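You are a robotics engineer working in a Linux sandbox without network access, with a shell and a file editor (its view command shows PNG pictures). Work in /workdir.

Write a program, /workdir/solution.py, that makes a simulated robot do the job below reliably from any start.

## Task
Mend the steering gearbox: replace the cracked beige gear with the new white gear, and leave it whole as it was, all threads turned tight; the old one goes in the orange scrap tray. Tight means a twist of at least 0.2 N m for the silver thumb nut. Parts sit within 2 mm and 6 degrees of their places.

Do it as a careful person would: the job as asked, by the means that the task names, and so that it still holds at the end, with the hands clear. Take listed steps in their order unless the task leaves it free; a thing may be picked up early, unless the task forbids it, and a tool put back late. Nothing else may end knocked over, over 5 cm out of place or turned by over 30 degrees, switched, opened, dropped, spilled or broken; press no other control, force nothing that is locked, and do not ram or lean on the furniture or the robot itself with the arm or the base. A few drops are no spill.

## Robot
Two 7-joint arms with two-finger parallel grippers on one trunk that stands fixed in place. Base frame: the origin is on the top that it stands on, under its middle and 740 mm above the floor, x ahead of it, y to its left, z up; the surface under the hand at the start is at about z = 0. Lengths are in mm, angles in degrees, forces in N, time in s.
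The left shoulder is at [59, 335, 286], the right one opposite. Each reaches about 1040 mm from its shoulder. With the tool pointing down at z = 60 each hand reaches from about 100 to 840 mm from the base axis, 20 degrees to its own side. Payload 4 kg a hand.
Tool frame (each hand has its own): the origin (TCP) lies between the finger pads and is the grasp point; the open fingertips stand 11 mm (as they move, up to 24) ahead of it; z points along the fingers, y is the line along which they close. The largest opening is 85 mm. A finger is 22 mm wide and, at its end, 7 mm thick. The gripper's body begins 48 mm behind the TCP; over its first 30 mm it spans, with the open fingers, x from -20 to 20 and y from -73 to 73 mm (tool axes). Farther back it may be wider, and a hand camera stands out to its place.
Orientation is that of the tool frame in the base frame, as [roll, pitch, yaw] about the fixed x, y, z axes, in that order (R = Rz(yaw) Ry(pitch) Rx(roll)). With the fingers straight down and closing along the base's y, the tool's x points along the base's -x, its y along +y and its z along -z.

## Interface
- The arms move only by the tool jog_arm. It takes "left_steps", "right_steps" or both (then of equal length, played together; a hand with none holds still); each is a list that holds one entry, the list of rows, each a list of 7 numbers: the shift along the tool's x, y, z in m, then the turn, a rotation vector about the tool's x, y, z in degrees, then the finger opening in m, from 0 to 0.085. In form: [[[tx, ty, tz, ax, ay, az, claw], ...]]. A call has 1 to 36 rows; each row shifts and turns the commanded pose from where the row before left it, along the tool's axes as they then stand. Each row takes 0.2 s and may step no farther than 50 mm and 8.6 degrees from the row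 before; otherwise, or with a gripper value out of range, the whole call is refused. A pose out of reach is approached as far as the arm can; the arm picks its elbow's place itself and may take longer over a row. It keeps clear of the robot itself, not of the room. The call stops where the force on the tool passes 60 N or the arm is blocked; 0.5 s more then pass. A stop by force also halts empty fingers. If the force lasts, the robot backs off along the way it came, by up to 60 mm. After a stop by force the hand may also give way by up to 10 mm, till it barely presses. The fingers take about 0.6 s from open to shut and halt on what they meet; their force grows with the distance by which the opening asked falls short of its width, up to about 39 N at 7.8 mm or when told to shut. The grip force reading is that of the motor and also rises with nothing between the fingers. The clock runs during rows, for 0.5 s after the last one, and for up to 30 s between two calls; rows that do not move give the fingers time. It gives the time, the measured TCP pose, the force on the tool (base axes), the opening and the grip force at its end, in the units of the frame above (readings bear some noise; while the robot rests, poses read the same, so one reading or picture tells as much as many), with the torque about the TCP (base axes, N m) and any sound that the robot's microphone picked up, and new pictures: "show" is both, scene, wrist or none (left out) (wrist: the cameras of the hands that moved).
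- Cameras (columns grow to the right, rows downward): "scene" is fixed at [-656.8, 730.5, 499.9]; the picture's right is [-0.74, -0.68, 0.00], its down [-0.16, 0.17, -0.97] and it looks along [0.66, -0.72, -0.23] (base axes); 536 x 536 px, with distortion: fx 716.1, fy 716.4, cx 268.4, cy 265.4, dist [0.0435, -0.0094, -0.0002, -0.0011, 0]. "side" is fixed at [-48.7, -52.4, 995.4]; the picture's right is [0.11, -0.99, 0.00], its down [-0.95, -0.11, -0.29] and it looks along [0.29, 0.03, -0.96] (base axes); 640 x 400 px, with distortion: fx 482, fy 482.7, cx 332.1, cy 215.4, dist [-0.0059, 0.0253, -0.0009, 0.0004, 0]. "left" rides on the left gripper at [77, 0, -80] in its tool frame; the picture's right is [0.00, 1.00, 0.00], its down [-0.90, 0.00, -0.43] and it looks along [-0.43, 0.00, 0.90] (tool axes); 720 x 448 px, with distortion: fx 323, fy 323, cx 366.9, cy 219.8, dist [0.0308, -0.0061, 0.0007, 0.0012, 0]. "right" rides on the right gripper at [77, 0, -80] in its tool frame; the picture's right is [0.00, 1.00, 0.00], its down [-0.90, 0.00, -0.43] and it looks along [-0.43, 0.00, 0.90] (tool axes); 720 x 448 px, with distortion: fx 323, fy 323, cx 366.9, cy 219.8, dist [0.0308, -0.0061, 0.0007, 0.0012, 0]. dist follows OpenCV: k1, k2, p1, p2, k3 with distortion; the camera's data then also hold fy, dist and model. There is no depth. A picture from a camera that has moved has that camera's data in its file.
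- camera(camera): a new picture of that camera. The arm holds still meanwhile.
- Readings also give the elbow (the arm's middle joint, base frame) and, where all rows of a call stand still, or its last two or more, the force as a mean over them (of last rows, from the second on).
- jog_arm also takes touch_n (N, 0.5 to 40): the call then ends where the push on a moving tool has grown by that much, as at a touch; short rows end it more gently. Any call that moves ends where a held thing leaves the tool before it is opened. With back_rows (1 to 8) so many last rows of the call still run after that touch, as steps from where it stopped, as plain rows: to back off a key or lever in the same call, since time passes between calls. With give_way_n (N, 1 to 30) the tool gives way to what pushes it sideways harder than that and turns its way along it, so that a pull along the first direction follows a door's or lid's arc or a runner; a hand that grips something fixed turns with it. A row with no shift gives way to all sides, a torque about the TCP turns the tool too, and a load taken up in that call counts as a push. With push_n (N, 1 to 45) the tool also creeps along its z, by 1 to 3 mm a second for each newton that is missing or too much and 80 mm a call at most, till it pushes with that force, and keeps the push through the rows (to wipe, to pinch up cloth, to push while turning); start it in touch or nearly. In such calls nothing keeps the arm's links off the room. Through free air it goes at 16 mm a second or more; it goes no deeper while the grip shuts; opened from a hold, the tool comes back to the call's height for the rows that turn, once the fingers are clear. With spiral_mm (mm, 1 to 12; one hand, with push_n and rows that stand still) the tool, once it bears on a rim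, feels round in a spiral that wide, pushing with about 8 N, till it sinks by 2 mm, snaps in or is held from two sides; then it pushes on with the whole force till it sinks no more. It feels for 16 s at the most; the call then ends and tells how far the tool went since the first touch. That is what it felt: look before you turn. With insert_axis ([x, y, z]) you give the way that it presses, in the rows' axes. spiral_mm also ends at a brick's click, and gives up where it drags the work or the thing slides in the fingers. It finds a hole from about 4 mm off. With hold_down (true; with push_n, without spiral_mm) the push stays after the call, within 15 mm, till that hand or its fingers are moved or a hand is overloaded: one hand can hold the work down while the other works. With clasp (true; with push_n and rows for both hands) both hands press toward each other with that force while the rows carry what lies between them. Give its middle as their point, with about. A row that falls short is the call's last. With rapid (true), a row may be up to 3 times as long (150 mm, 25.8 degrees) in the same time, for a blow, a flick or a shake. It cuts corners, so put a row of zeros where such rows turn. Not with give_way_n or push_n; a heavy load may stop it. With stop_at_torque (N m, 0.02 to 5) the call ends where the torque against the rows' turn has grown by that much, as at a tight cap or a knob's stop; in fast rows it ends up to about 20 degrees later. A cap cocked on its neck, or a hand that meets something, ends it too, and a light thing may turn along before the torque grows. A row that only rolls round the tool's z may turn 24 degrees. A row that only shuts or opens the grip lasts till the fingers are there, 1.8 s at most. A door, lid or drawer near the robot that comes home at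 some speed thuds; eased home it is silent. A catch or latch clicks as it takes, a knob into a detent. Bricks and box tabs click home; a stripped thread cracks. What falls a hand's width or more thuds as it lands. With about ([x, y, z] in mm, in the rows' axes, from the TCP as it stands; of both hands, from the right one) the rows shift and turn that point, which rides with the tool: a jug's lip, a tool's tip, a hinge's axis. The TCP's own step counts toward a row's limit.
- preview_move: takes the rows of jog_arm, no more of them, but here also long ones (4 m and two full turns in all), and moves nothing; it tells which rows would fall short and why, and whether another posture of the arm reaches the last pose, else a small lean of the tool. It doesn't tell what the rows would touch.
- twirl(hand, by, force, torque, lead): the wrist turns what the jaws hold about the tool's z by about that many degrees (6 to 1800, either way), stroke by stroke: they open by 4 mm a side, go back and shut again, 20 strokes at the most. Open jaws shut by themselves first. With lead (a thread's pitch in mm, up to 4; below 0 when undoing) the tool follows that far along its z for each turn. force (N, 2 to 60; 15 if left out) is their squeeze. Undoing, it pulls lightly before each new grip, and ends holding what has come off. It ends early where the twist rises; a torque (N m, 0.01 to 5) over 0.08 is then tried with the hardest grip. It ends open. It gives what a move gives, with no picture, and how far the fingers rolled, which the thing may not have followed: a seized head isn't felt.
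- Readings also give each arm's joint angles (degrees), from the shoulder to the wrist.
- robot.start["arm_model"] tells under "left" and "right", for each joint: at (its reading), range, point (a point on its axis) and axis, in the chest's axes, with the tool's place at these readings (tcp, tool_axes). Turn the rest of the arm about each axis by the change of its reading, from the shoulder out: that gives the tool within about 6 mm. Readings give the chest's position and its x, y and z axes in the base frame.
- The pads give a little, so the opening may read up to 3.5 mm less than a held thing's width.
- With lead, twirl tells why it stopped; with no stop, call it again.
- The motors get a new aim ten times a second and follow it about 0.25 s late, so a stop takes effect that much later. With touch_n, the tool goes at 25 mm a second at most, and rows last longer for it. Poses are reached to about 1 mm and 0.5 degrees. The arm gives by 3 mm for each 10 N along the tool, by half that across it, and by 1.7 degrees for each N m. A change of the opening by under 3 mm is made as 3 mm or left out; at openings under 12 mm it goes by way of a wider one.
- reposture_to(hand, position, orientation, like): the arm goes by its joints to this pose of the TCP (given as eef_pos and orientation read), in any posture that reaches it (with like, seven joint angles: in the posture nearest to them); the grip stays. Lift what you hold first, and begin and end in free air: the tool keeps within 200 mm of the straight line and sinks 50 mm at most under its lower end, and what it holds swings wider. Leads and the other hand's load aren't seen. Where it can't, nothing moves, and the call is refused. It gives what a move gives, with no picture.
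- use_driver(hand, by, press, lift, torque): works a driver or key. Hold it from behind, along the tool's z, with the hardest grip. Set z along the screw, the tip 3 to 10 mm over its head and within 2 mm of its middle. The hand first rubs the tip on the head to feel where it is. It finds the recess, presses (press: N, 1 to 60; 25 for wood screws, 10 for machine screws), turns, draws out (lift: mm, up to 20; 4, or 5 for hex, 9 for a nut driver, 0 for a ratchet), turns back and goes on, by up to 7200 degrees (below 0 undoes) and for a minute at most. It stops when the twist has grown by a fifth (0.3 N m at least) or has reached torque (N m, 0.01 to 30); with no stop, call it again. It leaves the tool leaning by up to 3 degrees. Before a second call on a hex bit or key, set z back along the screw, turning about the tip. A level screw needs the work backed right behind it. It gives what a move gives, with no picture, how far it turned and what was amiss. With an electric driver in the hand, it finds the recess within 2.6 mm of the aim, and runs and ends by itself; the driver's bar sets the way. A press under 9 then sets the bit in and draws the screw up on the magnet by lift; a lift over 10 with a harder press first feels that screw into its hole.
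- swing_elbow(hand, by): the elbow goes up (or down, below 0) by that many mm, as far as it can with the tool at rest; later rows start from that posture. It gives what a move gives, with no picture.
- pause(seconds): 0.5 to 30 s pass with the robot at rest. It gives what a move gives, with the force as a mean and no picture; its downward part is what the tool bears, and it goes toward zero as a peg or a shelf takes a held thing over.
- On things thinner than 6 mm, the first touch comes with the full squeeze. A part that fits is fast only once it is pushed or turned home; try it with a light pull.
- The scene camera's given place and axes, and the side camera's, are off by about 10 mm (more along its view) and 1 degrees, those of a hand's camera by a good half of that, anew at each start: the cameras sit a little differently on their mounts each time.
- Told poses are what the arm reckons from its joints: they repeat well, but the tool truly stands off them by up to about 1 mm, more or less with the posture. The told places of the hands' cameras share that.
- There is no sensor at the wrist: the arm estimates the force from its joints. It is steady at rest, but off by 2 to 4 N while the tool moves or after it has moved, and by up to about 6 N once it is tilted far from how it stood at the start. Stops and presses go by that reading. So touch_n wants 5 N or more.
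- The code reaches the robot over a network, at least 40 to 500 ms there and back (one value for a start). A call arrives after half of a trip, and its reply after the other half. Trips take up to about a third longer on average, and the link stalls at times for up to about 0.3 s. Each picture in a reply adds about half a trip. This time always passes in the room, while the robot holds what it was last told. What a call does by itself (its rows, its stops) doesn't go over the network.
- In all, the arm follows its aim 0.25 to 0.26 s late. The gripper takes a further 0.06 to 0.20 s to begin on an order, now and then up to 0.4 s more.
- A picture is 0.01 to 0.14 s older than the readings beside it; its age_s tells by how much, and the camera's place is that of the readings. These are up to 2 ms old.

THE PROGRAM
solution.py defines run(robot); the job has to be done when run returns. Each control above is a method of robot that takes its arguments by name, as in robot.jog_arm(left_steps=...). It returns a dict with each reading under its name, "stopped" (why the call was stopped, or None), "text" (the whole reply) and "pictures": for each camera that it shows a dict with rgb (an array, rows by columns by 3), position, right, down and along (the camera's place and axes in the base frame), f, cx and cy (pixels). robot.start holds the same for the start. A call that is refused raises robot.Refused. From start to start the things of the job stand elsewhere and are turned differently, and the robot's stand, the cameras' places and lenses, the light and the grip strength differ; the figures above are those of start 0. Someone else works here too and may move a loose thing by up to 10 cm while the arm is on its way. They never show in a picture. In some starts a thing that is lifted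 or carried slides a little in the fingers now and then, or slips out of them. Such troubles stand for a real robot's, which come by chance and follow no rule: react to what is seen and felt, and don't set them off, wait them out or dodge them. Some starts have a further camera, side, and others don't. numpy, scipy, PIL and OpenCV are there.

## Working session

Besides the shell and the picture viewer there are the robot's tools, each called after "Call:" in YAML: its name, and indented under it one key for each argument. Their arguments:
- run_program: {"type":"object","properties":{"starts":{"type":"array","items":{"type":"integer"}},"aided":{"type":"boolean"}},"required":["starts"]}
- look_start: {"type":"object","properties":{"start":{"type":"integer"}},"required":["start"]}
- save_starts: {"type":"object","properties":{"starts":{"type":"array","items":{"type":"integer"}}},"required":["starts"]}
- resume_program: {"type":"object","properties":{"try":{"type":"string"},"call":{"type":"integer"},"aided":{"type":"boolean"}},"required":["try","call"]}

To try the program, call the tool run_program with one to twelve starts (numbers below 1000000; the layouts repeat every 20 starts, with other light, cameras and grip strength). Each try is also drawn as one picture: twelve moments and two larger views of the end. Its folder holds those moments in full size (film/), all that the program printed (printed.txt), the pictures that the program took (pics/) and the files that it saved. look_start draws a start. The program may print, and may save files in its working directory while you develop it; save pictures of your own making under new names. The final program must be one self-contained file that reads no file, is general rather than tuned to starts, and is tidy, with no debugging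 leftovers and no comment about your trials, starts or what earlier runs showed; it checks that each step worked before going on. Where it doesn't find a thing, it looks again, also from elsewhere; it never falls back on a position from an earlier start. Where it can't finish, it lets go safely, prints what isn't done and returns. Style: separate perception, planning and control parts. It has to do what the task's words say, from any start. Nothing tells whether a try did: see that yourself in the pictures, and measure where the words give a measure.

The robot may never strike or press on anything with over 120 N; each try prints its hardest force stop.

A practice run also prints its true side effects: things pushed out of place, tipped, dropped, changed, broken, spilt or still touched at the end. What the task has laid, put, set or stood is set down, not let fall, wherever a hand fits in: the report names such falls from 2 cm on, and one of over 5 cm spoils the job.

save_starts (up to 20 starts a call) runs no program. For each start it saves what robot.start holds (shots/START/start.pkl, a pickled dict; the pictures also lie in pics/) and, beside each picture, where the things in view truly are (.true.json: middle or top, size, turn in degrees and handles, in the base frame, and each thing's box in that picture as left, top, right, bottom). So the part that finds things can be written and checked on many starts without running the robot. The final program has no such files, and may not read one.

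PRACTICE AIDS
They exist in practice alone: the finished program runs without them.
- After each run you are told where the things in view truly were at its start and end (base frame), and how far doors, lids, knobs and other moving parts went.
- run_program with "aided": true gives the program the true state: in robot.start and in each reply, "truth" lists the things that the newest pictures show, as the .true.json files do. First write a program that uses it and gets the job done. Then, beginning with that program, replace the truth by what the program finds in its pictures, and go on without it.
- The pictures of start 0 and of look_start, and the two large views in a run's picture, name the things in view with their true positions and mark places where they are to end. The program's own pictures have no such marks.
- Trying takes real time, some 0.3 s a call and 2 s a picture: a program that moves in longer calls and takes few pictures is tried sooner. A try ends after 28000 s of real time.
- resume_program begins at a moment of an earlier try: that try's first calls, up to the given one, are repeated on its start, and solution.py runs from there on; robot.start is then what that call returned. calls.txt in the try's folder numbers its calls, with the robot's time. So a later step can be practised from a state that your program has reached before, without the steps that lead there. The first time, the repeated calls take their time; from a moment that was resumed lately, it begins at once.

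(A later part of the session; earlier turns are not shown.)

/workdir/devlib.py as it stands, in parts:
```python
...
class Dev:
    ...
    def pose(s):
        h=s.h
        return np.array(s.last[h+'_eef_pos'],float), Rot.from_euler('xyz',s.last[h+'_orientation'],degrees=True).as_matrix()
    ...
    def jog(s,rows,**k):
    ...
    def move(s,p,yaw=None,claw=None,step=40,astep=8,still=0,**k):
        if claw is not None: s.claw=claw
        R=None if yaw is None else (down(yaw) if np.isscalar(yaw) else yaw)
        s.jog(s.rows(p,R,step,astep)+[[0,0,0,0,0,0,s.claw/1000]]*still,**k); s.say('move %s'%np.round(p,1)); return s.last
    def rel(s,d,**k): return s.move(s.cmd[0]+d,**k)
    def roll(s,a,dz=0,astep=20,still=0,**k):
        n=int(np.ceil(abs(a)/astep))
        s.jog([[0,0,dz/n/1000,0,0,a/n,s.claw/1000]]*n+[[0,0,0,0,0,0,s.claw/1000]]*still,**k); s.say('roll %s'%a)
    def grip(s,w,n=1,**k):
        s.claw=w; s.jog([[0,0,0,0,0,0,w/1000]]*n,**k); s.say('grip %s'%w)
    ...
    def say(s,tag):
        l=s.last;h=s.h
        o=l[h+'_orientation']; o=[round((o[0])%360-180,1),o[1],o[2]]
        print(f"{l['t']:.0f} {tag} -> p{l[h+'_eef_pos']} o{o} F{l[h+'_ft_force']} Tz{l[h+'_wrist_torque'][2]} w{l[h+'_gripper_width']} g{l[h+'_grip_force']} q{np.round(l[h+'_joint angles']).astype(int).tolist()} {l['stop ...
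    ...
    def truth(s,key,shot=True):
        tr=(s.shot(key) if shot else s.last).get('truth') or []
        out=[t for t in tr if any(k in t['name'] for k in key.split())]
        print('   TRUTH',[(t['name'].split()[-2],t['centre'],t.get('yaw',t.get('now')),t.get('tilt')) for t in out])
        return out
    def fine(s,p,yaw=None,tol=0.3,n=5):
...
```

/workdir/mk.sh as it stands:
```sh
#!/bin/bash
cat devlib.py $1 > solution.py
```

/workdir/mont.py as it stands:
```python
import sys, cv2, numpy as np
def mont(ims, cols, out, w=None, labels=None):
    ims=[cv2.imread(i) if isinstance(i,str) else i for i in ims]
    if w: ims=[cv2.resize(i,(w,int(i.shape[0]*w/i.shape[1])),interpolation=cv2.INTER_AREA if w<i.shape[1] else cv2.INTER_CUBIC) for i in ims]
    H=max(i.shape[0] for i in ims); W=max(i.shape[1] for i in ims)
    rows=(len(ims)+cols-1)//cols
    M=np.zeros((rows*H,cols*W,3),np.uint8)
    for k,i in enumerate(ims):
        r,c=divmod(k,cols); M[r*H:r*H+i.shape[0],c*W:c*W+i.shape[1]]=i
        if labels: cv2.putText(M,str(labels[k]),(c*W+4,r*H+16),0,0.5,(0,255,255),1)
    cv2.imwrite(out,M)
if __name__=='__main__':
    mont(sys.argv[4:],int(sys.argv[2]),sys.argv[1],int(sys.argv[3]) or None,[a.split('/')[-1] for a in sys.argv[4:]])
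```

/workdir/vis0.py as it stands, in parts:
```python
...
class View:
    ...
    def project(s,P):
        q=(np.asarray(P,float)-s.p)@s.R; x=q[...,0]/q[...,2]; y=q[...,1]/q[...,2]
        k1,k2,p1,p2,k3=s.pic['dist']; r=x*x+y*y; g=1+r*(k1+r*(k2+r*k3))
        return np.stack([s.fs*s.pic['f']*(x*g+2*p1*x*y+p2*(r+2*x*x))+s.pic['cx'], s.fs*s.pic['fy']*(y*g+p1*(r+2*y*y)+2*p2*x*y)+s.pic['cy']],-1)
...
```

```bash
cd /workdir; tail -2 runs/005_start0/calls.txt; cat > e5.py <<'E'
def run(robot):
    d=Dev(robot)
    def strokes(n,z,a=270,**k):
        for i in range(n):
            m=12
            rows=[[0,0,0,0,0,0,0]]+[[0,0,a/360/m/1000,0,0,a/m,0]]*m+[[0,0,0,0,0,0,.034]]
            dz=d.pose()[0][2]-z; z-=a/360
            d.jog(rows+[[0,0,dz/m/1000*0.7,0,0,-a/m,.034]]*m,**k); d.claw=34; d.say('stroke')
            if d.last['stopped']: return True
    d.grip(36); d.move([232,62,132],340); d.roll(-90); d.fine([232,62,132])
    strokes(6,132); d.truth('nut'); d.grip(0)
    for i in range(26):
        d.roll(10,0.028,still=2)
        if i%3==2: d.truth('nut')
    print(d.last['text'])
    d.grip(36); d.truth('nut')
    d.move([232,62,175]); d.move([300,150,175],180); d.fine([300,150,31]); d.grip(0); d.move([300,150,175]); d.move([168,62,175],300); d.roll(-120); d.fine([168,62,150]); d.rel([0,0,-20],step=2,touch_n=6); d.truth('nut')
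    d.jog([[0,0,0,0,0,20,0]]*13,push_n=5); d.say('pushturn'); d.grip(34); d.roll(-260); d.truth('nut')
    strokes(9,136,stop_at_torque=0.3); d.truth('nut'); d.claw=0
    d.grip(0,3)
    for i in range(4): d.roll(3,still=2)
    d.truth('nut')
    d.grip(36); d.move([168,62,128],270)
    d.last=robot.twirl(hand='left',by=90,torque=0.4,lead=1.0); print(d.last['text'][-300:]); d.say('twirl'); d.truth('nut')
E
./mk.sh e5.py
```

```text
377 600.7 s jog_arm
378 601.9 s jog_arm
```

Call:
resume_program:
  try: "005_start0"
  call: 378
  aided: true

```text
start 0: the program ran to its end; ended at 804 s after 89 calls; force stops 0; side effects: none; picture: runs/006_start0/film.png
truly, at the start (base frame, mm): new white gear middle [186.0, 266.0, 10.0], turned 3.0 degrees; blue middle gear middle [200.0, -17.0, 76.0], turned -90.0 degrees; red output gear middle [200.0, -54.0, 93.0], turned -90.0 degrees; silver bridge plate middle [200.0, -15.0, 96.0], turned -90.0 degrees; silver thumb nut middle [168.0, 62.0, 108.0], turned -90.0 degrees; silver thumb nut middle [232.0, 62.0, 108.0], turned -90.0 degrees; silver thumb nut middle [200.0, -94.0, 108.0], turned -90.0 degrees; cracked beige gear middle [200.0, 21.0, 66.0], turned -90.0 degrees; scrap top [200.0, -290.0, 4.0], turned -90.0 degrees; gearbox leaflet middle [451.0, -83.0, 133.0], turned -82.0 degrees; motor pinion middle [200.0, 58.0, 61.0], turned to 0.0 degrees (shut 0.0, open 360.0); orange scrap tray middle [200.0, -290.0, 15.0], turned -90.0 degrees
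truly, at the end (base frame, mm): new white gear middle [186.0, 266.0, 10.0], turned 3.0 degrees; blue middle gear middle [200.0, -17.0, 76.0], turned -90.0 degrees; red output gear middle [200.0, -54.0, 93.0], turned -90.0 degrees; silver bridge plate middle [201.0, -15.0, 96.0], turned -90.0 degrees; silver thumb nut middle [168.0, 62.0, 108.0], turned 147.0 degrees; silver thumb nut middle [232.0, 62.0, 108.0], turned 27.0 degrees; silver thumb nut middle [350.0, 201.0, 8.0], turned -57.0 degrees; cracked beige gear middle [200.0, 21.0, 66.0], turned -90.0 degrees; scrap top [200.0, -290.0, 4.0], turned -90.0 degrees; motor pinion middle [200.0, 58.0, 61.0], turned to -0.3 degrees (shut 0.0, open 360.0); gearbox leaflet middle [451.0, -83.0, 133.0], turned -82.0 degrees; orange scrap tray middle [200.0, -290.0, 15.0], turned -90.0 degrees
truly, parts that move: motor pinion turns from 0 (shut) to 360 (open) degrees: 0 at the start, -0.7 to 0 on the way, -0.3 at the end
Tz-0.03 w33.6 g0.1 q[127,39,89,131,-48,59,-69]  
750 stroke -> p[168.2,61.6,132.6] o[-0.1,0.0,59.9] F[0.1,0.8,-0.1] Tz0.01 w34.3 g0.0 q[127,35,85,131,-45,55,-73]  
758 stroke -> p[167.7,61.1,132.8] o[-0.2,0.0,60.2] F[0.3,1.1,0.0] Tz0.03 w34.3 g0.1 q[128,40,91,131,-48,60,-68]  
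766 stroke -> p[168.1,61.7,131.8] o[0.0,-0.1,60.1] F[-0.2,1.1,0.1] Tz-0.09 w34.3 g0.2 q[127,39,89,131,-48,59,-69]  
775 stroke -> p[168.3,61.8,129.7] o[-0.1,0.0,60.1] F[-0.2,0.8,-0.7] Tz-0.14 w34.3 g0.0 q[127,38,88,131,-47,57,-70]  
784 stroke -> p[168.2,61.8,130.5] o[0.0,0.2,60.2] F[0.2,0.0,-0.9] Tz-0.05 w34.3 g0.1 q[126,37,86,131,-46,56,-71]  
786 stroke -> p[168.9,61.8,129.8] o[0.2,-0.1,-5.9] F[-0.3,-0.7,0.6] Tz-0.25 w24.5 g39.4 q[98,16,37,130,-16,38,-44] stopped in row 5 (left hand): the torque grew by the amount asked; the commanded pose is now the measured one 
   TRUTH [('thumb', [168.0, 62.0, 108.0], 161.0, 0), ('thumb', [232.0, 62.0, 108.0], 27.0, 0), ('thumb', [350.0, 201.0, 8.0], -57.0, 0)]
788 grip 0 -> p[168.9,61.8,129.8] o[0.2,-0.1,-5.6] F[0.2,0.0,0.7] Tz-0.15 w24.5 g38.7 q[98,16,37,130,-16,38,-44]  
789 roll 3 -> p[168.9,61.8,129.8] o[0.2,-0.2,-8.1] F[0.3,0.7,0.5] Tz-0.03 w24.5 g39.2 q[98,16,37,130,-15,38,-42]  
790 roll 3 -> p[169.0,61.7,129.8] o[0.2,-0.2,-11.1] F[-0.2,-0.3,0.3] Tz0.17 w24.5 g38.5 q[97,16,36,130,-15,38,-40]  
791 roll 3 -> p[169.0,61.6,129.8] o[0.2,-0.2,-14.2] F[-0.7,1.7,4.6] Tz0.21 w24.5 g38.6 q[97,16,35,130,-14,38,-37]  
792 roll 3 -> p[169.1,61.5,129.8] o[0.3,-0.2,-16.9] F[-0.5,-0.2,0.2] Tz0.33 w24.5 g38.7 q[96,16,34,130,-14,37,-35]  
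   TRUTH [('thumb', [168.0, 62.0, 108.0], 153.0, 0), ('thumb', [232.0, 62.0, 108.0], 27.0, 0), ('thumb', [350.0, 201.0, 8.0], -57.0, 0)]
793 grip 36 -> p[169.1,61.5,129.8] o[0.3,-0.2,-17.5] F[-1.0,-0.4,0.2] Tz0.05 w36.5 g0.0 q[96,16,34,130,-14,37,-34]  
796 move [168  62 128] -> p[167.6,61.8,128.4] o[0.1,0.4,-89.8] F[-0.8,0.2,0.1] Tz0.02 w36.5 g0.0 q[82,15,16,130,-6,36,29]  
: [0.26, 0.2, 0.09]
right_gripper_width: 85.2
right_grip_force: 0.0
right_joint angles: [-28.0, 17.5, -65.2, 83.1, 15.8, 89.3, 143.7]
right_elbow: [163.0, -394.9, 688.9]
chest position: [-0.0, 0.0, 285.8]
chest axes: [[1.0, 0.0, 0.0], [0.0, 1.0, 0.0], [0.0, 0.0, 1.0]]
fingers rolled: 90.0
strokes: 2
804 twirl -> p[168.9,62.1,127.5] o[-0.3,0.1,-179.9] F[-0.3,-0.4,0.1] Tz-0.1 w37.2 g0.0 q[46,17,-27,129,13,37,98]  
   TRUTH [('thumb', [168.0, 62.0, 108.0], 147.0, 0), ('thumb', [232.0, 62.0, 108.0], 27.0, 0), ('thumb', [350.0, 201.0, 8.0], -57.0, 0)]
```

```bash
cd /workdir; R=$(ls -d runs/* | tail -1); echo $R; grep -v '175\.\?\] ->\|^left_\|^right_\|^chest' $R/printed.txt | sed "s/ q\[[^]]*\]//; s/\.0\([],]\)/\1/g; s/('thumb', \[3[^)]*)//g; s/('thumb', \[299[^)]*)//g" | cut -c1-260
```

```text
runs/006_start0
603 grip 36 -> p[231.9,62.3,129.1] o[0,-0.1,-59.8] F[-0.4,0.3,-0.2] Tz-0.02 w36.0 g0.1  
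604 move [232  62 132] -> p[233.1,61.6,131.6] o[0,0.2,-20.1] F[0.5,0.7,0.3] Tz-0.1 w36.0 g0.1  
607 roll -90 -> p[232.8,61.3,131.6] o[-0.1,0.1,69.7] F[-1.1,-0.8,-0.5] Tz-0.05 w36.0 g0.0  
   fine [232.  62. 132.] [[-0.8, 0.6], [0, -0.1]] [-0.6  0.5  0. ]
616 stroke -> p[231.9,61.5,131.1] o[0,-0.1,70] F[-0.5,0.7,1.3] Tz-0.07 w34.1 g0.2  
625 stroke -> p[231.9,61.9,129.3] o[-0.2,0,69.9] F[0.3,0.5,0] Tz0.02 w34.1 g0.0  
633 stroke -> p[231.7,61.4,129.8] o[-0.1,-0.2,70.2] F[-0.7,0.2,0.4] Tz-0.05 w34.1 g0.0  
641 stroke -> p[231.7,62.2,127.7] o[0,0.2,70.2] F[0.2,0.3,0] Tz-0.03 w34.1 g0.0  
649 stroke -> p[232.1,61.5,128.2] o[0,-0.1,70] F[-0.5,0.1,0] Tz-0.01 w34.1 g0.1  
658 stroke -> p[232.2,61.6,127.5] o[0.2,-0.2,69.9] F[0.2,-0.4,-0.6] Tz-0.22 w34.3 g0.0  
   TRUTH [, ('thumb', [232, 62, 108], -163, 0), ]
659 grip 0 -> p[232.3,61.7,127.5] o[0.3,-0.2,69.9] F[-0.7,-0.6,0.3] Tz-0.24 w24.5 g39.1  
660 roll 10 -> p[232.2,61.7,127.4] o[0.2,-0.2,59.7] F[-0.5,0.3,-0.5] Tz-0.07 w24.5 g38.5  
661 roll 10 -> p[232.1,61.8,127.4] o[0.1,-0.2,50] F[-0.2,0.5,2.1] Tz-0.16 w24.5 g38.4  
662 roll 10 -> p[232.2,61.8,127.4] o[0.1,0.1,39.8] F[0.2,-0.4,0.3] Tz-0.1 w24.5 g38.8  
   TRUTH [, ('thumb', [232, 62, 108], 166, 0), ]
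664 roll 10 -> p[232.2,61.8,127.3] o[0.1,0.1,29.9] F[-0.5,0,-0.3] Tz-0.01 w24.5 g38.8  
665 roll 10 -> p[232.1,61.9,127.3] o[0.1,0,19.8] F[0.6,0,-0.4] Tz-0.07 w24.5 g38.6  
666 roll 10 -> p[232.1,61.9,127.3] o[0.1,0,9.9] F[-1.1,1.2,0.7] Tz-0.2 w24.5 g38.8  
   TRUTH [, ('thumb', [232, 62, 108], 136, 0), ]
667 roll 10 -> p[232.1,61.9,127.3] o[0.1,0,0.1] F[0,-1,0] Tz-0.15 w24.5 g38.6  
668 roll 10 -> p[232.1,61.9,127.2] o[0.1,0,-10.3] F[-0.7,-0.5,0.4] Tz-0.04 w24.5 g38.9  
669 roll 10 -> p[232.1,62,127.2] o[0.1,0,-20.1] F[-0.2,0.7,0.2] Tz0.06 w24.5 g38.4  
   TRUTH [, ('thumb', [232, 62, 108], 106, 0), ]
671 roll 10 -> p[232.1,62,127.2] o[0.1,0,-30] F[0.3,0.9,0] Tz0.02 w24.5 g38.9  
672 roll 10 -> p[232.1,62,127.2] o[0.1,0,-40.2] F[0,-0.3,1.6] Tz0.03 w24.5 g38.7  
673 roll 10 -> p[232.1,62,127.1] o[0.1,0,-50.1] F[0.8,1.8,-0.2] Tz0.03 w24.5 g38.8  
   TRUTH [, ('thumb', [232, 62, 108], 76, 0), ]
674 roll 10 -> p[232.2,62.1,127.1] o[0.1,0,-60.2] F[0.6,-0.3,0.3] Tz-0.05 w24.5 g38.7  
675 roll 10 -> p[232.2,62.1,127.1] o[0.1,0,-70.1] F[1,0.8,-0.8] Tz0.11 w24.5 g39.3  
676 roll 10 -> p[232.2,62.1,127.1] o[0.1,0,-80] F[-0.4,-0.4,0] Tz-0.11 w24.5 g38.7  
   TRUTH [, ('thumb', [232, 62, 108], 46, 0), ]
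678 roll 10 -> p[232.2,62.1,127.1] o[0.1,0,-89.8] F[-0.2,0.9,1.4] Tz0.11 w24.5 g38.4  
679 roll 10 -> p[232,62.3,126.8] o[0.2,0,-99.5] F[-0.9,0.6,3.2] Tz0.41 w24.7 g38.6  
680 roll 10 -> p[232.1,62.5,126.7] o[0.2,0,-109.8] F[-0.9,2,3.2] Tz-0.22 w24.7 g38.8  
   TRUTH [, ('thumb', [232, 62, 108], 29, 0), ]
681 roll 10 -> p[232.2,62.4,126.6] o[-0.1,-0.2,-119.9] F[0.3,-0.1,1.2] Tz0.2 w24.5 g38.9  
682 roll 10 -> p[232.4,62.5,126.5] o[-0.1,-0.2,-129.7] F[0.3,0.6,0] Tz0.28 w24.7 g39.1  
684 roll 10 -> p[232.7,62.2,126.6] o[0,-0.2,-139.8] F[-0.6,1.3,2.8] Tz-0.04 w24.5 g39.0  
   TRUTH [, ('thumb', [232, 62, 108], 28, 0), ]
686 roll 10 -> p[231.9,62,126.7] o[0,-0.1,-150] F[2.2,-0.5,-0.3] Tz0.12 w24.7 g38.8  
687 roll 10 -> p[231.7,61.9,126.8] o[0.1,-0.1,-160.1] F[-0.5,1.3,-0.5] Tz0.04 w24.7 g38.3  
688 roll 10 -> p[231.8,61.9,127] o[0,0,-169.7] F[-0.4,1.4,-0.8] Tz0.24 w24.7 g39.0  
   TRUTH [, ('thumb', [232, 62, 108], 27, 0), ]
689 roll 10 -> p[231.9,62,127] o[0.1,0.2,-179.7] F[3.1,-0.9,1.5] Tz0.11 w24.7 g38.6  
690 roll 10 -> p[231.6,62,127.1] o[0,0.2,170.1] F[1.2,0.1,-0.6] Tz-0.04 w24.5 g38.7  
t: 690.4
left joints allow a turn about the tool's z of: [130, -280]
692 grip 36 -> p[231.6,62.1,126.8] o[-0.2,-0.1,170] F[0.2,0.6,0.5] Tz-0.06 w36.5 g0.0  
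   TRUTH [, ('thumb', [232, 62, 108], 27, 0), ]
   fine [300. 150.  31.] [[-0.5, 0.6], [0.4, -0.1], [0.3, 0], [-0.5, 0.7], [-0.6, -0.6]] [-0.7  0.5 -0. ]
700 grip 0 -> p[299.6,150.1,28.7] o[0,-0.1,-180] F[-0.4,0.6,0.5] Tz-0.15 w24.5 g38.8  
708 roll -120 -> p[168.3,61.3,173.2] o[0,-0.2,59.7] F[0.2,0.7,-0.6] Tz-0.06 w24.5 g39.5  
   fine [168.  62. 150.] [[-0.6, 0.2], [0.2, -0.3], [-0.1, 0]] [-0.3 -0.1  0. ]
712 move [167.7  61.9 130. ] -> p[167.8,61.4,134.7] o[0,-0.1,59.6] F[-0.8,0.5,1.3] Tz0.0 w24.5 g38.8 stopped in row 8 (left hand): the force on the tool changed by as much as was asked; the commanded pose now lies on the row's line,as far along as the tool got
   TRUTH [('thumb', [168, 62, 114], -177, 0), ('thumb', [232, 62, 108], 27, 0), ]
720 pushturn -> p[168.5,61.7,134.1] o[0,0,159.7] F[0.3,2.6,5.7] Tz0.03 w24.5 g39.1  
721 grip 34 -> p[168.5,61.7,134] o[-0.1,0,159.5] F[0.8,1.5,0.3] Tz0.01 w34.3 g0.1  
725 roll -260 -> p[168.4,61.6,132.5] o[-0.2,-0.1,60] F[0,0.8,1.6] Tz0.0 w34.3 g0.1  
   TRUTH [('thumb', [168, 62, 113], -77, 0), ('thumb', [232, 62, 108], 27, 0), ]
733 stroke -> p[168.2,61.3,134.4] o[-0.1,-0.1,59.8] F[0.2,0.4,0.3] Tz-0.09 w34.3 g0.1  
742 stroke -> p[168.5,62.3,132] o[-0.1,0,59.8] F[-0.1,0.9,-0.7] Tz-0.03 w33.6 g0.1  
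750 stroke -> p[168.2,61.6,132.6] o[-0.1,0,59.9] F[0.1,0.8,-0.1] Tz0.01 w34.3 g0.0  
758 stroke -> p[167.7,61.1,132.8] o[-0.2,0,60.2] F[0.3,1.1,0] Tz0.03 w34.3 g0.1  
766 stroke -> p[168.1,61.7,131.8] o[0,-0.1,60.1] F[-0.2,1.1,0.1] Tz-0.09 w34.3 g0.2  
775 stroke -> p[168.3,61.8,129.7] o[-0.1,0,60.1] F[-0.2,0.8,-0.7] Tz-0.14 w34.3 g0.0  
784 stroke -> p[168.2,61.8,130.5] o[0,0.2,60.2] F[0.2,0,-0.9] Tz-0.05 w34.3 g0.1  
786 stroke -> p[168.9,61.8,129.8] o[0.2,-0.1,-5.9] F[-0.3,-0.7,0.6] Tz-0.25 w24.5 g39.4 stopped in row 5 (left hand): the torque grew by the amount asked; the commanded pose is now the measured one 
   TRUTH [('thumb', [168, 62, 108], 161, 0), ('thumb', [232, 62, 108], 27, 0), ]
788 grip 0 -> p[168.9,61.8,129.8] o[0.2,-0.1,-5.6] F[0.2,0,0.7] Tz-0.15 w24.5 g38.7  
789 roll 3 -> p[168.9,61.8,129.8] o[0.2,-0.2,-8.1] F[0.3,0.7,0.5] Tz-0.03 w24.5 g39.2  
790 roll 3 -> p[169,61.7,129.8] o[0.2,-0.2,-11.1] F[-0.2,-0.3,0.3] Tz0.17 w24.5 g38.5  
791 roll 3 -> p[169,61.6,129.8] o[0.2,-0.2,-14.2] F[-0.7,1.7,4.6] Tz0.21 w24.5 g38.6  
792 roll 3 -> p[169.1,61.5,129.8] o[0.3,-0.2,-16.9] F[-0.5,-0.2,0.2] Tz0.33 w24.5 g38.7  
   TRUTH [('thumb', [168, 62, 108], 153, 0), ('thumb', [232, 62, 108], 27, 0), ]
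793 grip 36 -> p[169.1,61.5,129.8] o[0.3,-0.2,-17.5] F[-1,-0.4,0.2] Tz0.05 w36.5 g0.0  
796 move [168  62 128] -> p[167.6,61.8,128.4] o[0.1,0.4,-89.8] F[-0.8,0.2,0.1] Tz0.02 w36.5 g0.0  
: [0.26, 0.2, 0.09]
fingers rolled: 90.0
strokes: 2
804 twirl -> p[168.9,62.1,127.5] o[-0.3,0.1,-179.9] F[-0.3,-0.4,0.1] Tz-0.1 w37.2 g0.0  
   TRUTH [('thumb', [168, 62, 108], 147, 0), ('thumb', [232, 62, 108], 27, 0), ]
```

```bash
cd /workdir; cat > g2.py <<'E'
from vis0 import *
from mont import mont
import itertools
def box(im,v,lo,hi,col):
    C=np.array(list(itertools.product(*zip(lo,hi))),float); uv=v.project(C)*2
    for i,j in itertools.combinations(range(8),2):
        if (C[i]!=C[j]).sum()==1: cv2.line(im,tuple(uv[i].astype(int)),tuple(uv[j].astype(int)),col,1)
def ring(im,v,c,r,col):
    t=np.linspace(0,6.3,40); uv=v.project(np.c_[c[0]+r*np.cos(t),c[1]+r*np.sin(t),np.full(40,c[2])])*2
    cv2.polylines(im,[uv.astype(np.int32)],False,col,1)
ims=[]
for s,cam,crop in((8,'scene',(0,0,800,900)),(12,'scene',(0,0,800,900)),(13,'side',(400,0,1280,800)),(19,'side',(400,0,1100,800))):
    v=View(pickle.load(open(f'shots/{s}/start.pkl','rb'))['pictures'][cam]); im=cv2.resize(v.rgb[...,::-1],None,fx=2,fy=2,interpolation=cv2.INTER_CUBIC)
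    box(im,v,(-85,-28,88),(80,28,108),(0,255,255))
    for z in(0,45): ring(im,v,(0,0,z),50,(0,0,255))
    for z in range(108,1000,100): ring(im,v,(0-(z-108)*0.25,0,z),18,(255,0,255))
    for y in(330,-330):
        for z in(0,150): ring(im,v,(60,y,z),48,(0,0,255))
        for z in(240,330): ring(im,v,(60,y,z),70,(255,0,0))
    box(im,v,(100,0,0),(101,1,1),(0,0,0))
    ims.append(im[crop[1]:crop[3],crop[0]:crop[2]])
mont(ims,2,'v/a.png',640)
E
python3 g2.py
```

```text
(no output)
```

View /workdir/v/a.png

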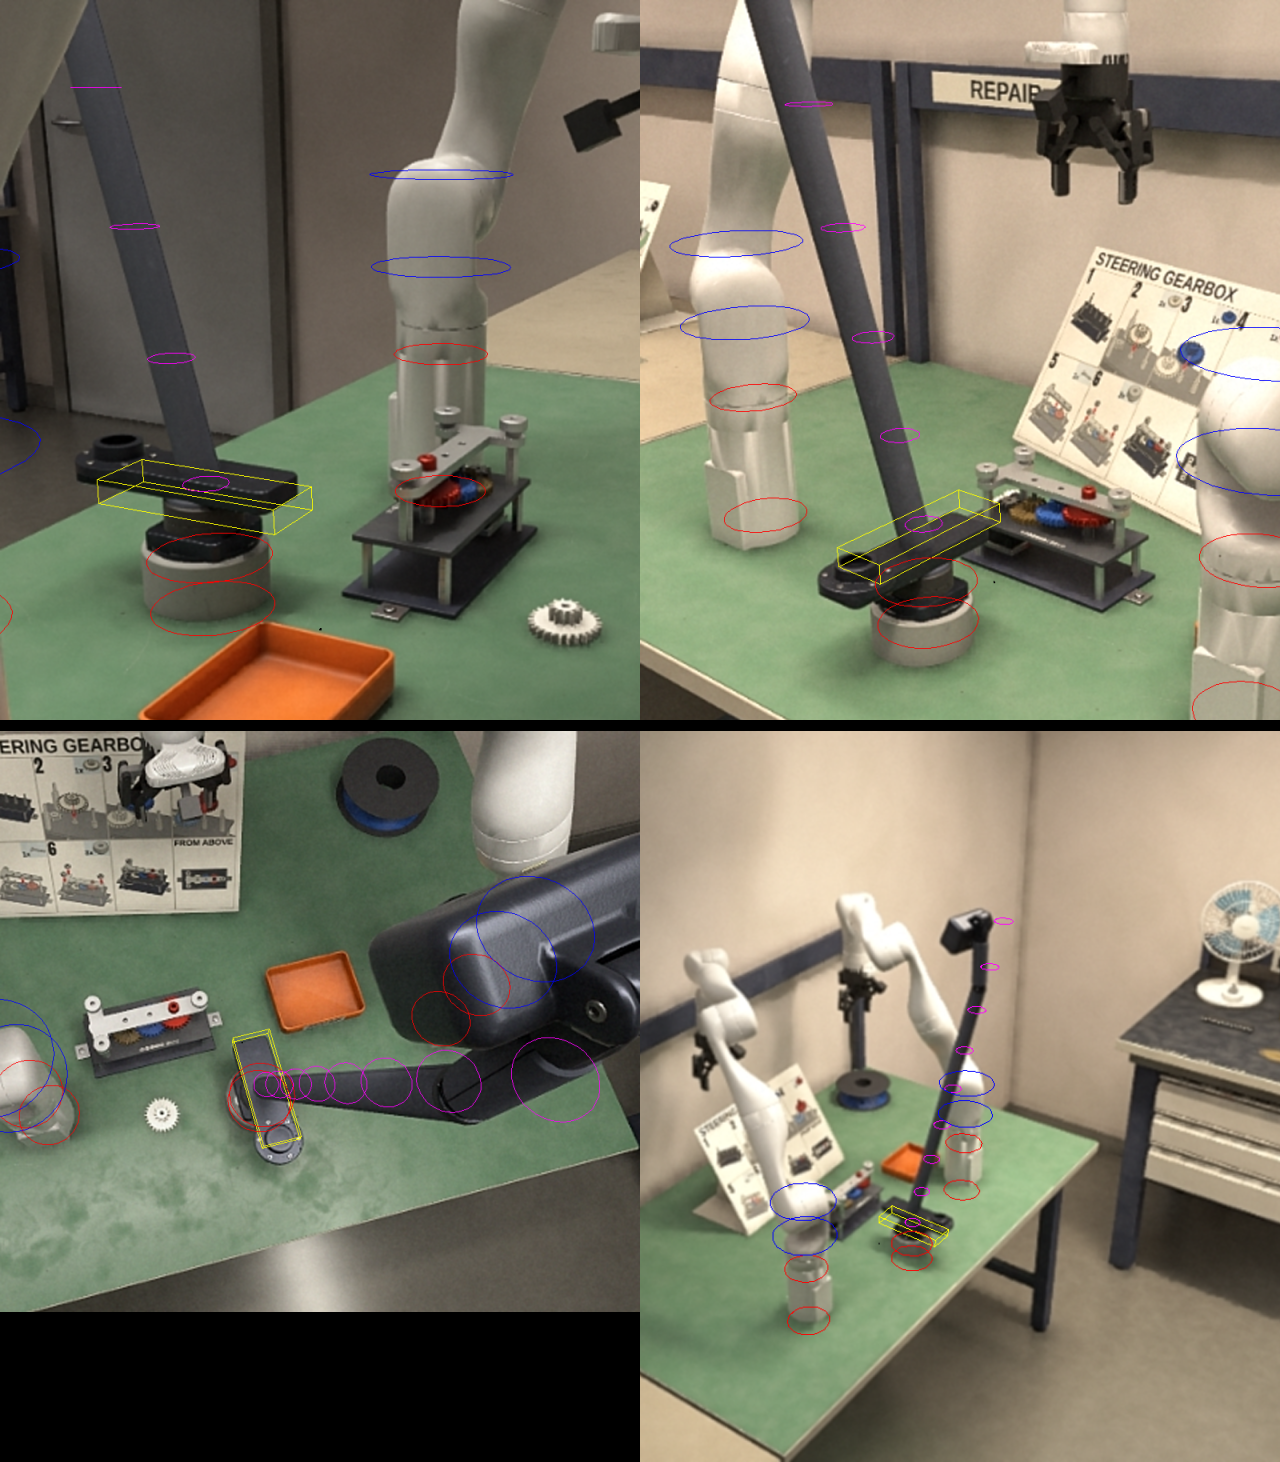

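```bash
cd /workdir; cat > g3.py <<'E'
from vis0 import *
from mont import mont
ims=[]
for s in range(20):
  d=pickle.load(open(f'shots/{s}/start.pkl','rb'))
  o=[]
  for h in('left','right'):
    p=d['pictures'][h]; im=cv2.GaussianBlur(p['rgb'].astype(np.float32),(0,0),1.2)+4
    L=np.log(im); g=L[...,1]-(L[...,0]+L[...,2])/2; w=L[...,0]-L[...,2]
    top=g[:150]; m=top>np.percentile(top,90)*0.5
    wall=(slice(400,440),slice(320,400))
    o.append('g%.2f/%.2f w%.2f v%3d wall g%.2f w%.2f f%d'%(np.median(top[m]),np.percentile(top,90),np.median(w[:150][m]),np.median(im[:150,:,1][m]),np.median(g[wall]),np.median(w[wall]),p['f']))
    ims.append(p['rgb'][...,::-1])
  print(s,' | '.join(o))
mont(ims,8,'v/a.png',240)
E
python3 g3.py
```

```text
0 g0.21/0.24 w-0.03 v117 wall g0.01 w0.11 f323 | g0.24/0.27 w0.01 v108 wall g0.03 w0.14 f323
1 g0.20/0.23 w0.03 v127 wall g0.01 w0.15 f323 | g0.23/0.25 w0.00 v135 wall g0.03 w0.11 f323
2 g0.20/0.24 w-0.04 v137 wall g0.02 w0.08 f323 | g0.23/0.25 w0.01 v115 wall g0.02 w0.12 f323
3 g0.16/0.18 w-0.12 v106 wall g0.01 w-0.05 f323 | g0.23/0.26 w0.01 v 98 wall g0.01 w0.17 f323
4 g0.21/0.23 w-0.02 v112 wall g0.01 w0.13 f323 | g0.23/0.25 w-0.00 v138 wall g0.02 w0.13 f323
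5 g0.20/0.23 w-0.10 v127 wall g0.03 w0.03 f323 | g0.21/0.23 w-0.05 v126 wall g0.00 w0.08 f323
6 g0.21/0.23 w-0.02 v110 wall g0.01 w0.12 f323 | g0.23/0.26 w-0.01 v103 wall g0.03 w0.12 f323
7 g0.21/0.25 w0.14 v145 wall g0.02 w0.26 f323 | g0.25/0.28 w0.05 v143 wall g0.03 w0.17 f323
8 g0.20/0.23 w0.08 v129 wall g0.00 w0.20 f323 | g0.22/0.25 w0.02 v118 wall g0.03 w0.13 f323
9 g0.24/0.26 w0.07 v 99 wall g0.02 w0.20 f323 | g0.24/0.27 w0.00 v125 wall g0.03 w0.13 f323
10 g0.19/0.23 w0.05 v130 wall g0.02 w0.16 f323 | g0.21/0.24 w-0.00 v120 wall g0.00 w0.13 f323
11 g0.18/0.21 w-0.12 v107 wall g-0.02 w0.03 f323 | g0.21/0.23 w-0.03 v 93 wall g-0.01 w0.12 f323
12 g0.23/0.26 w0.10 v157 wall g0.02 w0.22 f323 | g0.25/0.28 w0.09 v136 wall g0.04 w0.22 f323
13 g0.21/0.24 w0.05 v144 wall g0.02 w0.18 f323 | g0.21/0.24 w0.08 v126 wall g0.02 w0.10 f323
14 g0.22/0.24 w-0.01 v119 wall g0.00 w0.15 f323 | g0.21/0.23 w0.04 v122 wall g-0.01 w0.17 f323
15 g0.20/0.24 w-0.08 v 98 wall g-0.00 w0.08 f323 | g0.22/0.25 w-0.17 v110 wall g0.01 w-0.01 f323
16 g0.21/0.24 w-0.10 v147 wall g0.02 w0.04 f323 | g0.21/0.24 w-0.03 v164 wall g0.01 w0.11 f323
17 g0.21/0.23 w-0.02 v112 wall g0.00 w0.12 f323 | g0.21/0.23 w-0.05 v109 wall g-0.01 w0.11 f323
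18 g0.24/0.27 w0.03 v135 wall g0.04 w0.15 f323 | g0.26/0.28 w0.04 v123 wall g0.05 w0.15 f323
19 g0.24/0.24 w0.14 v129 wall g0.02 w0.27 f323 | g0.21/0.24 w0.10 v185 wall g0.02 w0.22 f323
```

View /workdir/v/a.png

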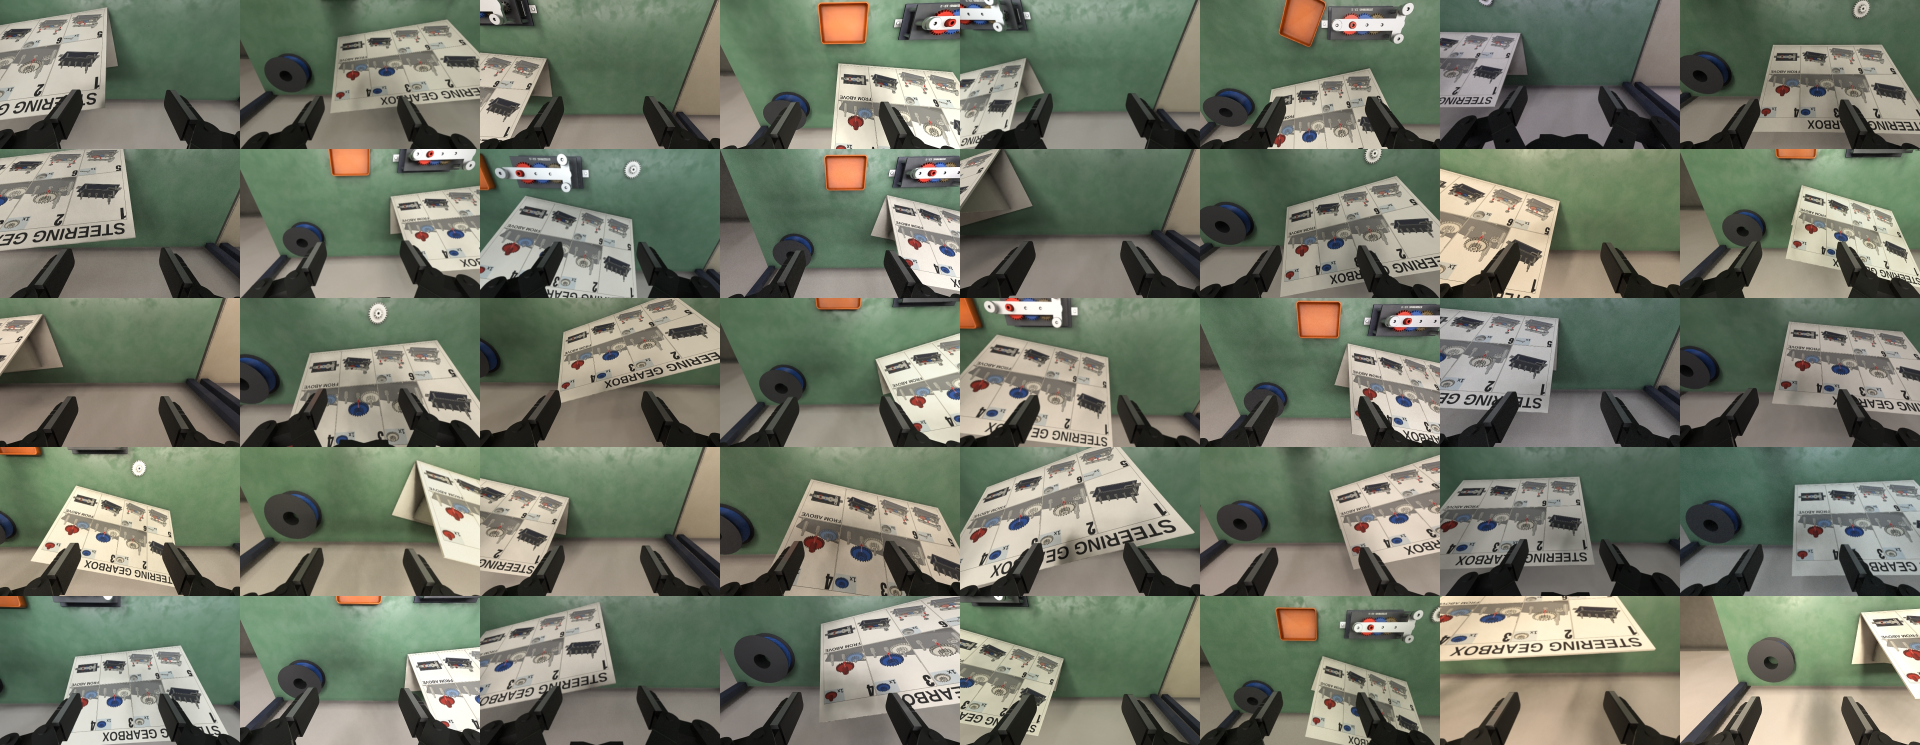

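```bash
cd /workdir; cat > g4.py <<'E'
from vis0 import *
for s in range(20):
  d=pickle.load(open(f'shots/{s}/start.pkl','rb'))
  o=[]
  for h in('left','right'):
    p=d['pictures'][h]; R=Rot.from_euler('xyz',d[h+'_orientation'],degrees=True).as_matrix()
    o.append(f"{(R.T@(p['position']-d[h+'_eef_pos'])).round(0)} {(R.T@p['along']).round(2)} f{p['f']} c{p['cx']},{p['cy']} {p['model']} k{p['dist'][0]} w{d[h+'_gripper_width']}")
  if s in(0,1,2,3,8,18,19,17): print(s,' | '.join(o))
E
python3 g4.py
```

```text
0 [ 76.  -0. -80.] [-0.43 -0.    0.9 ] f323.0 c366.9,219.8 radial k0.0308 w85.2 | [ 77.   0. -79.] [-0.43 -0.    0.9 ] f323.0 c366.9,219.8 radial k0.0308 w85.2
1 [ 77.  -1. -80.] [-0.43 -0.    0.9 ] f323.0 c366.9,219.8 radial k0.0308 w85.2 | [ 77.   1. -79.] [-0.43 -0.    0.9 ] f323.0 c366.9,219.8 radial k0.0308 w85.2
2 [ 76.  -0. -80.] [-0.43  0.    0.9 ] f323.0 c366.9,219.8 radial k0.0308 w85.2 | [ 78.   1. -79.] [-0.43 -0.    0.9 ] f323.0 c366.9,219.8 radial k0.0308 w85.2
3 [ 78.  -1. -79.] [-0.43  0.    0.9 ] f323.0 c366.9,219.8 radial k0.0308 w85.2 | [ 77.   1. -79.] [-0.43 -0.    0.9 ] f323.0 c366.9,219.8 radial k0.0308 w85.2
8 [ 77.   0. -80.] [-0.43 -0.    0.9 ] f323.0 c366.9,219.8 radial k0.0308 w85.3 | [ 78.  -1. -79.] [-0.43  0.    0.9 ] f323.0 c366.9,219.8 radial k0.0308 w85.3
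17 [ 77.  -1. -80.] [-0.43 -0.    0.9 ] f323.0 c366.9,219.8 radial k0.0308 w85.1 | [ 77.   1. -79.] [-0.43  0.    0.9 ] f323.0 c366.9,219.8 radial k0.0308 w85.1
18 [ 77.   1. -80.] [-0.43  0.    0.9 ] f323.0 c366.9,219.8 radial k0.0308 w85.1 | [ 78.  -1. -79.] [-0.43  0.    0.9 ] f323.0 c366.9,219.8 radial k0.0308 w85.1
19 [ 78.   0. -80.] [-0.43  0.    0.9 ] f323.0 c366.9,219.8 radial k0.0308 w85.1 | [ 76.  -0. -79.] [-0.43 -0.    0.9 ] f323.0 c366.9,219.8 radial k0.0308 w85.1
```

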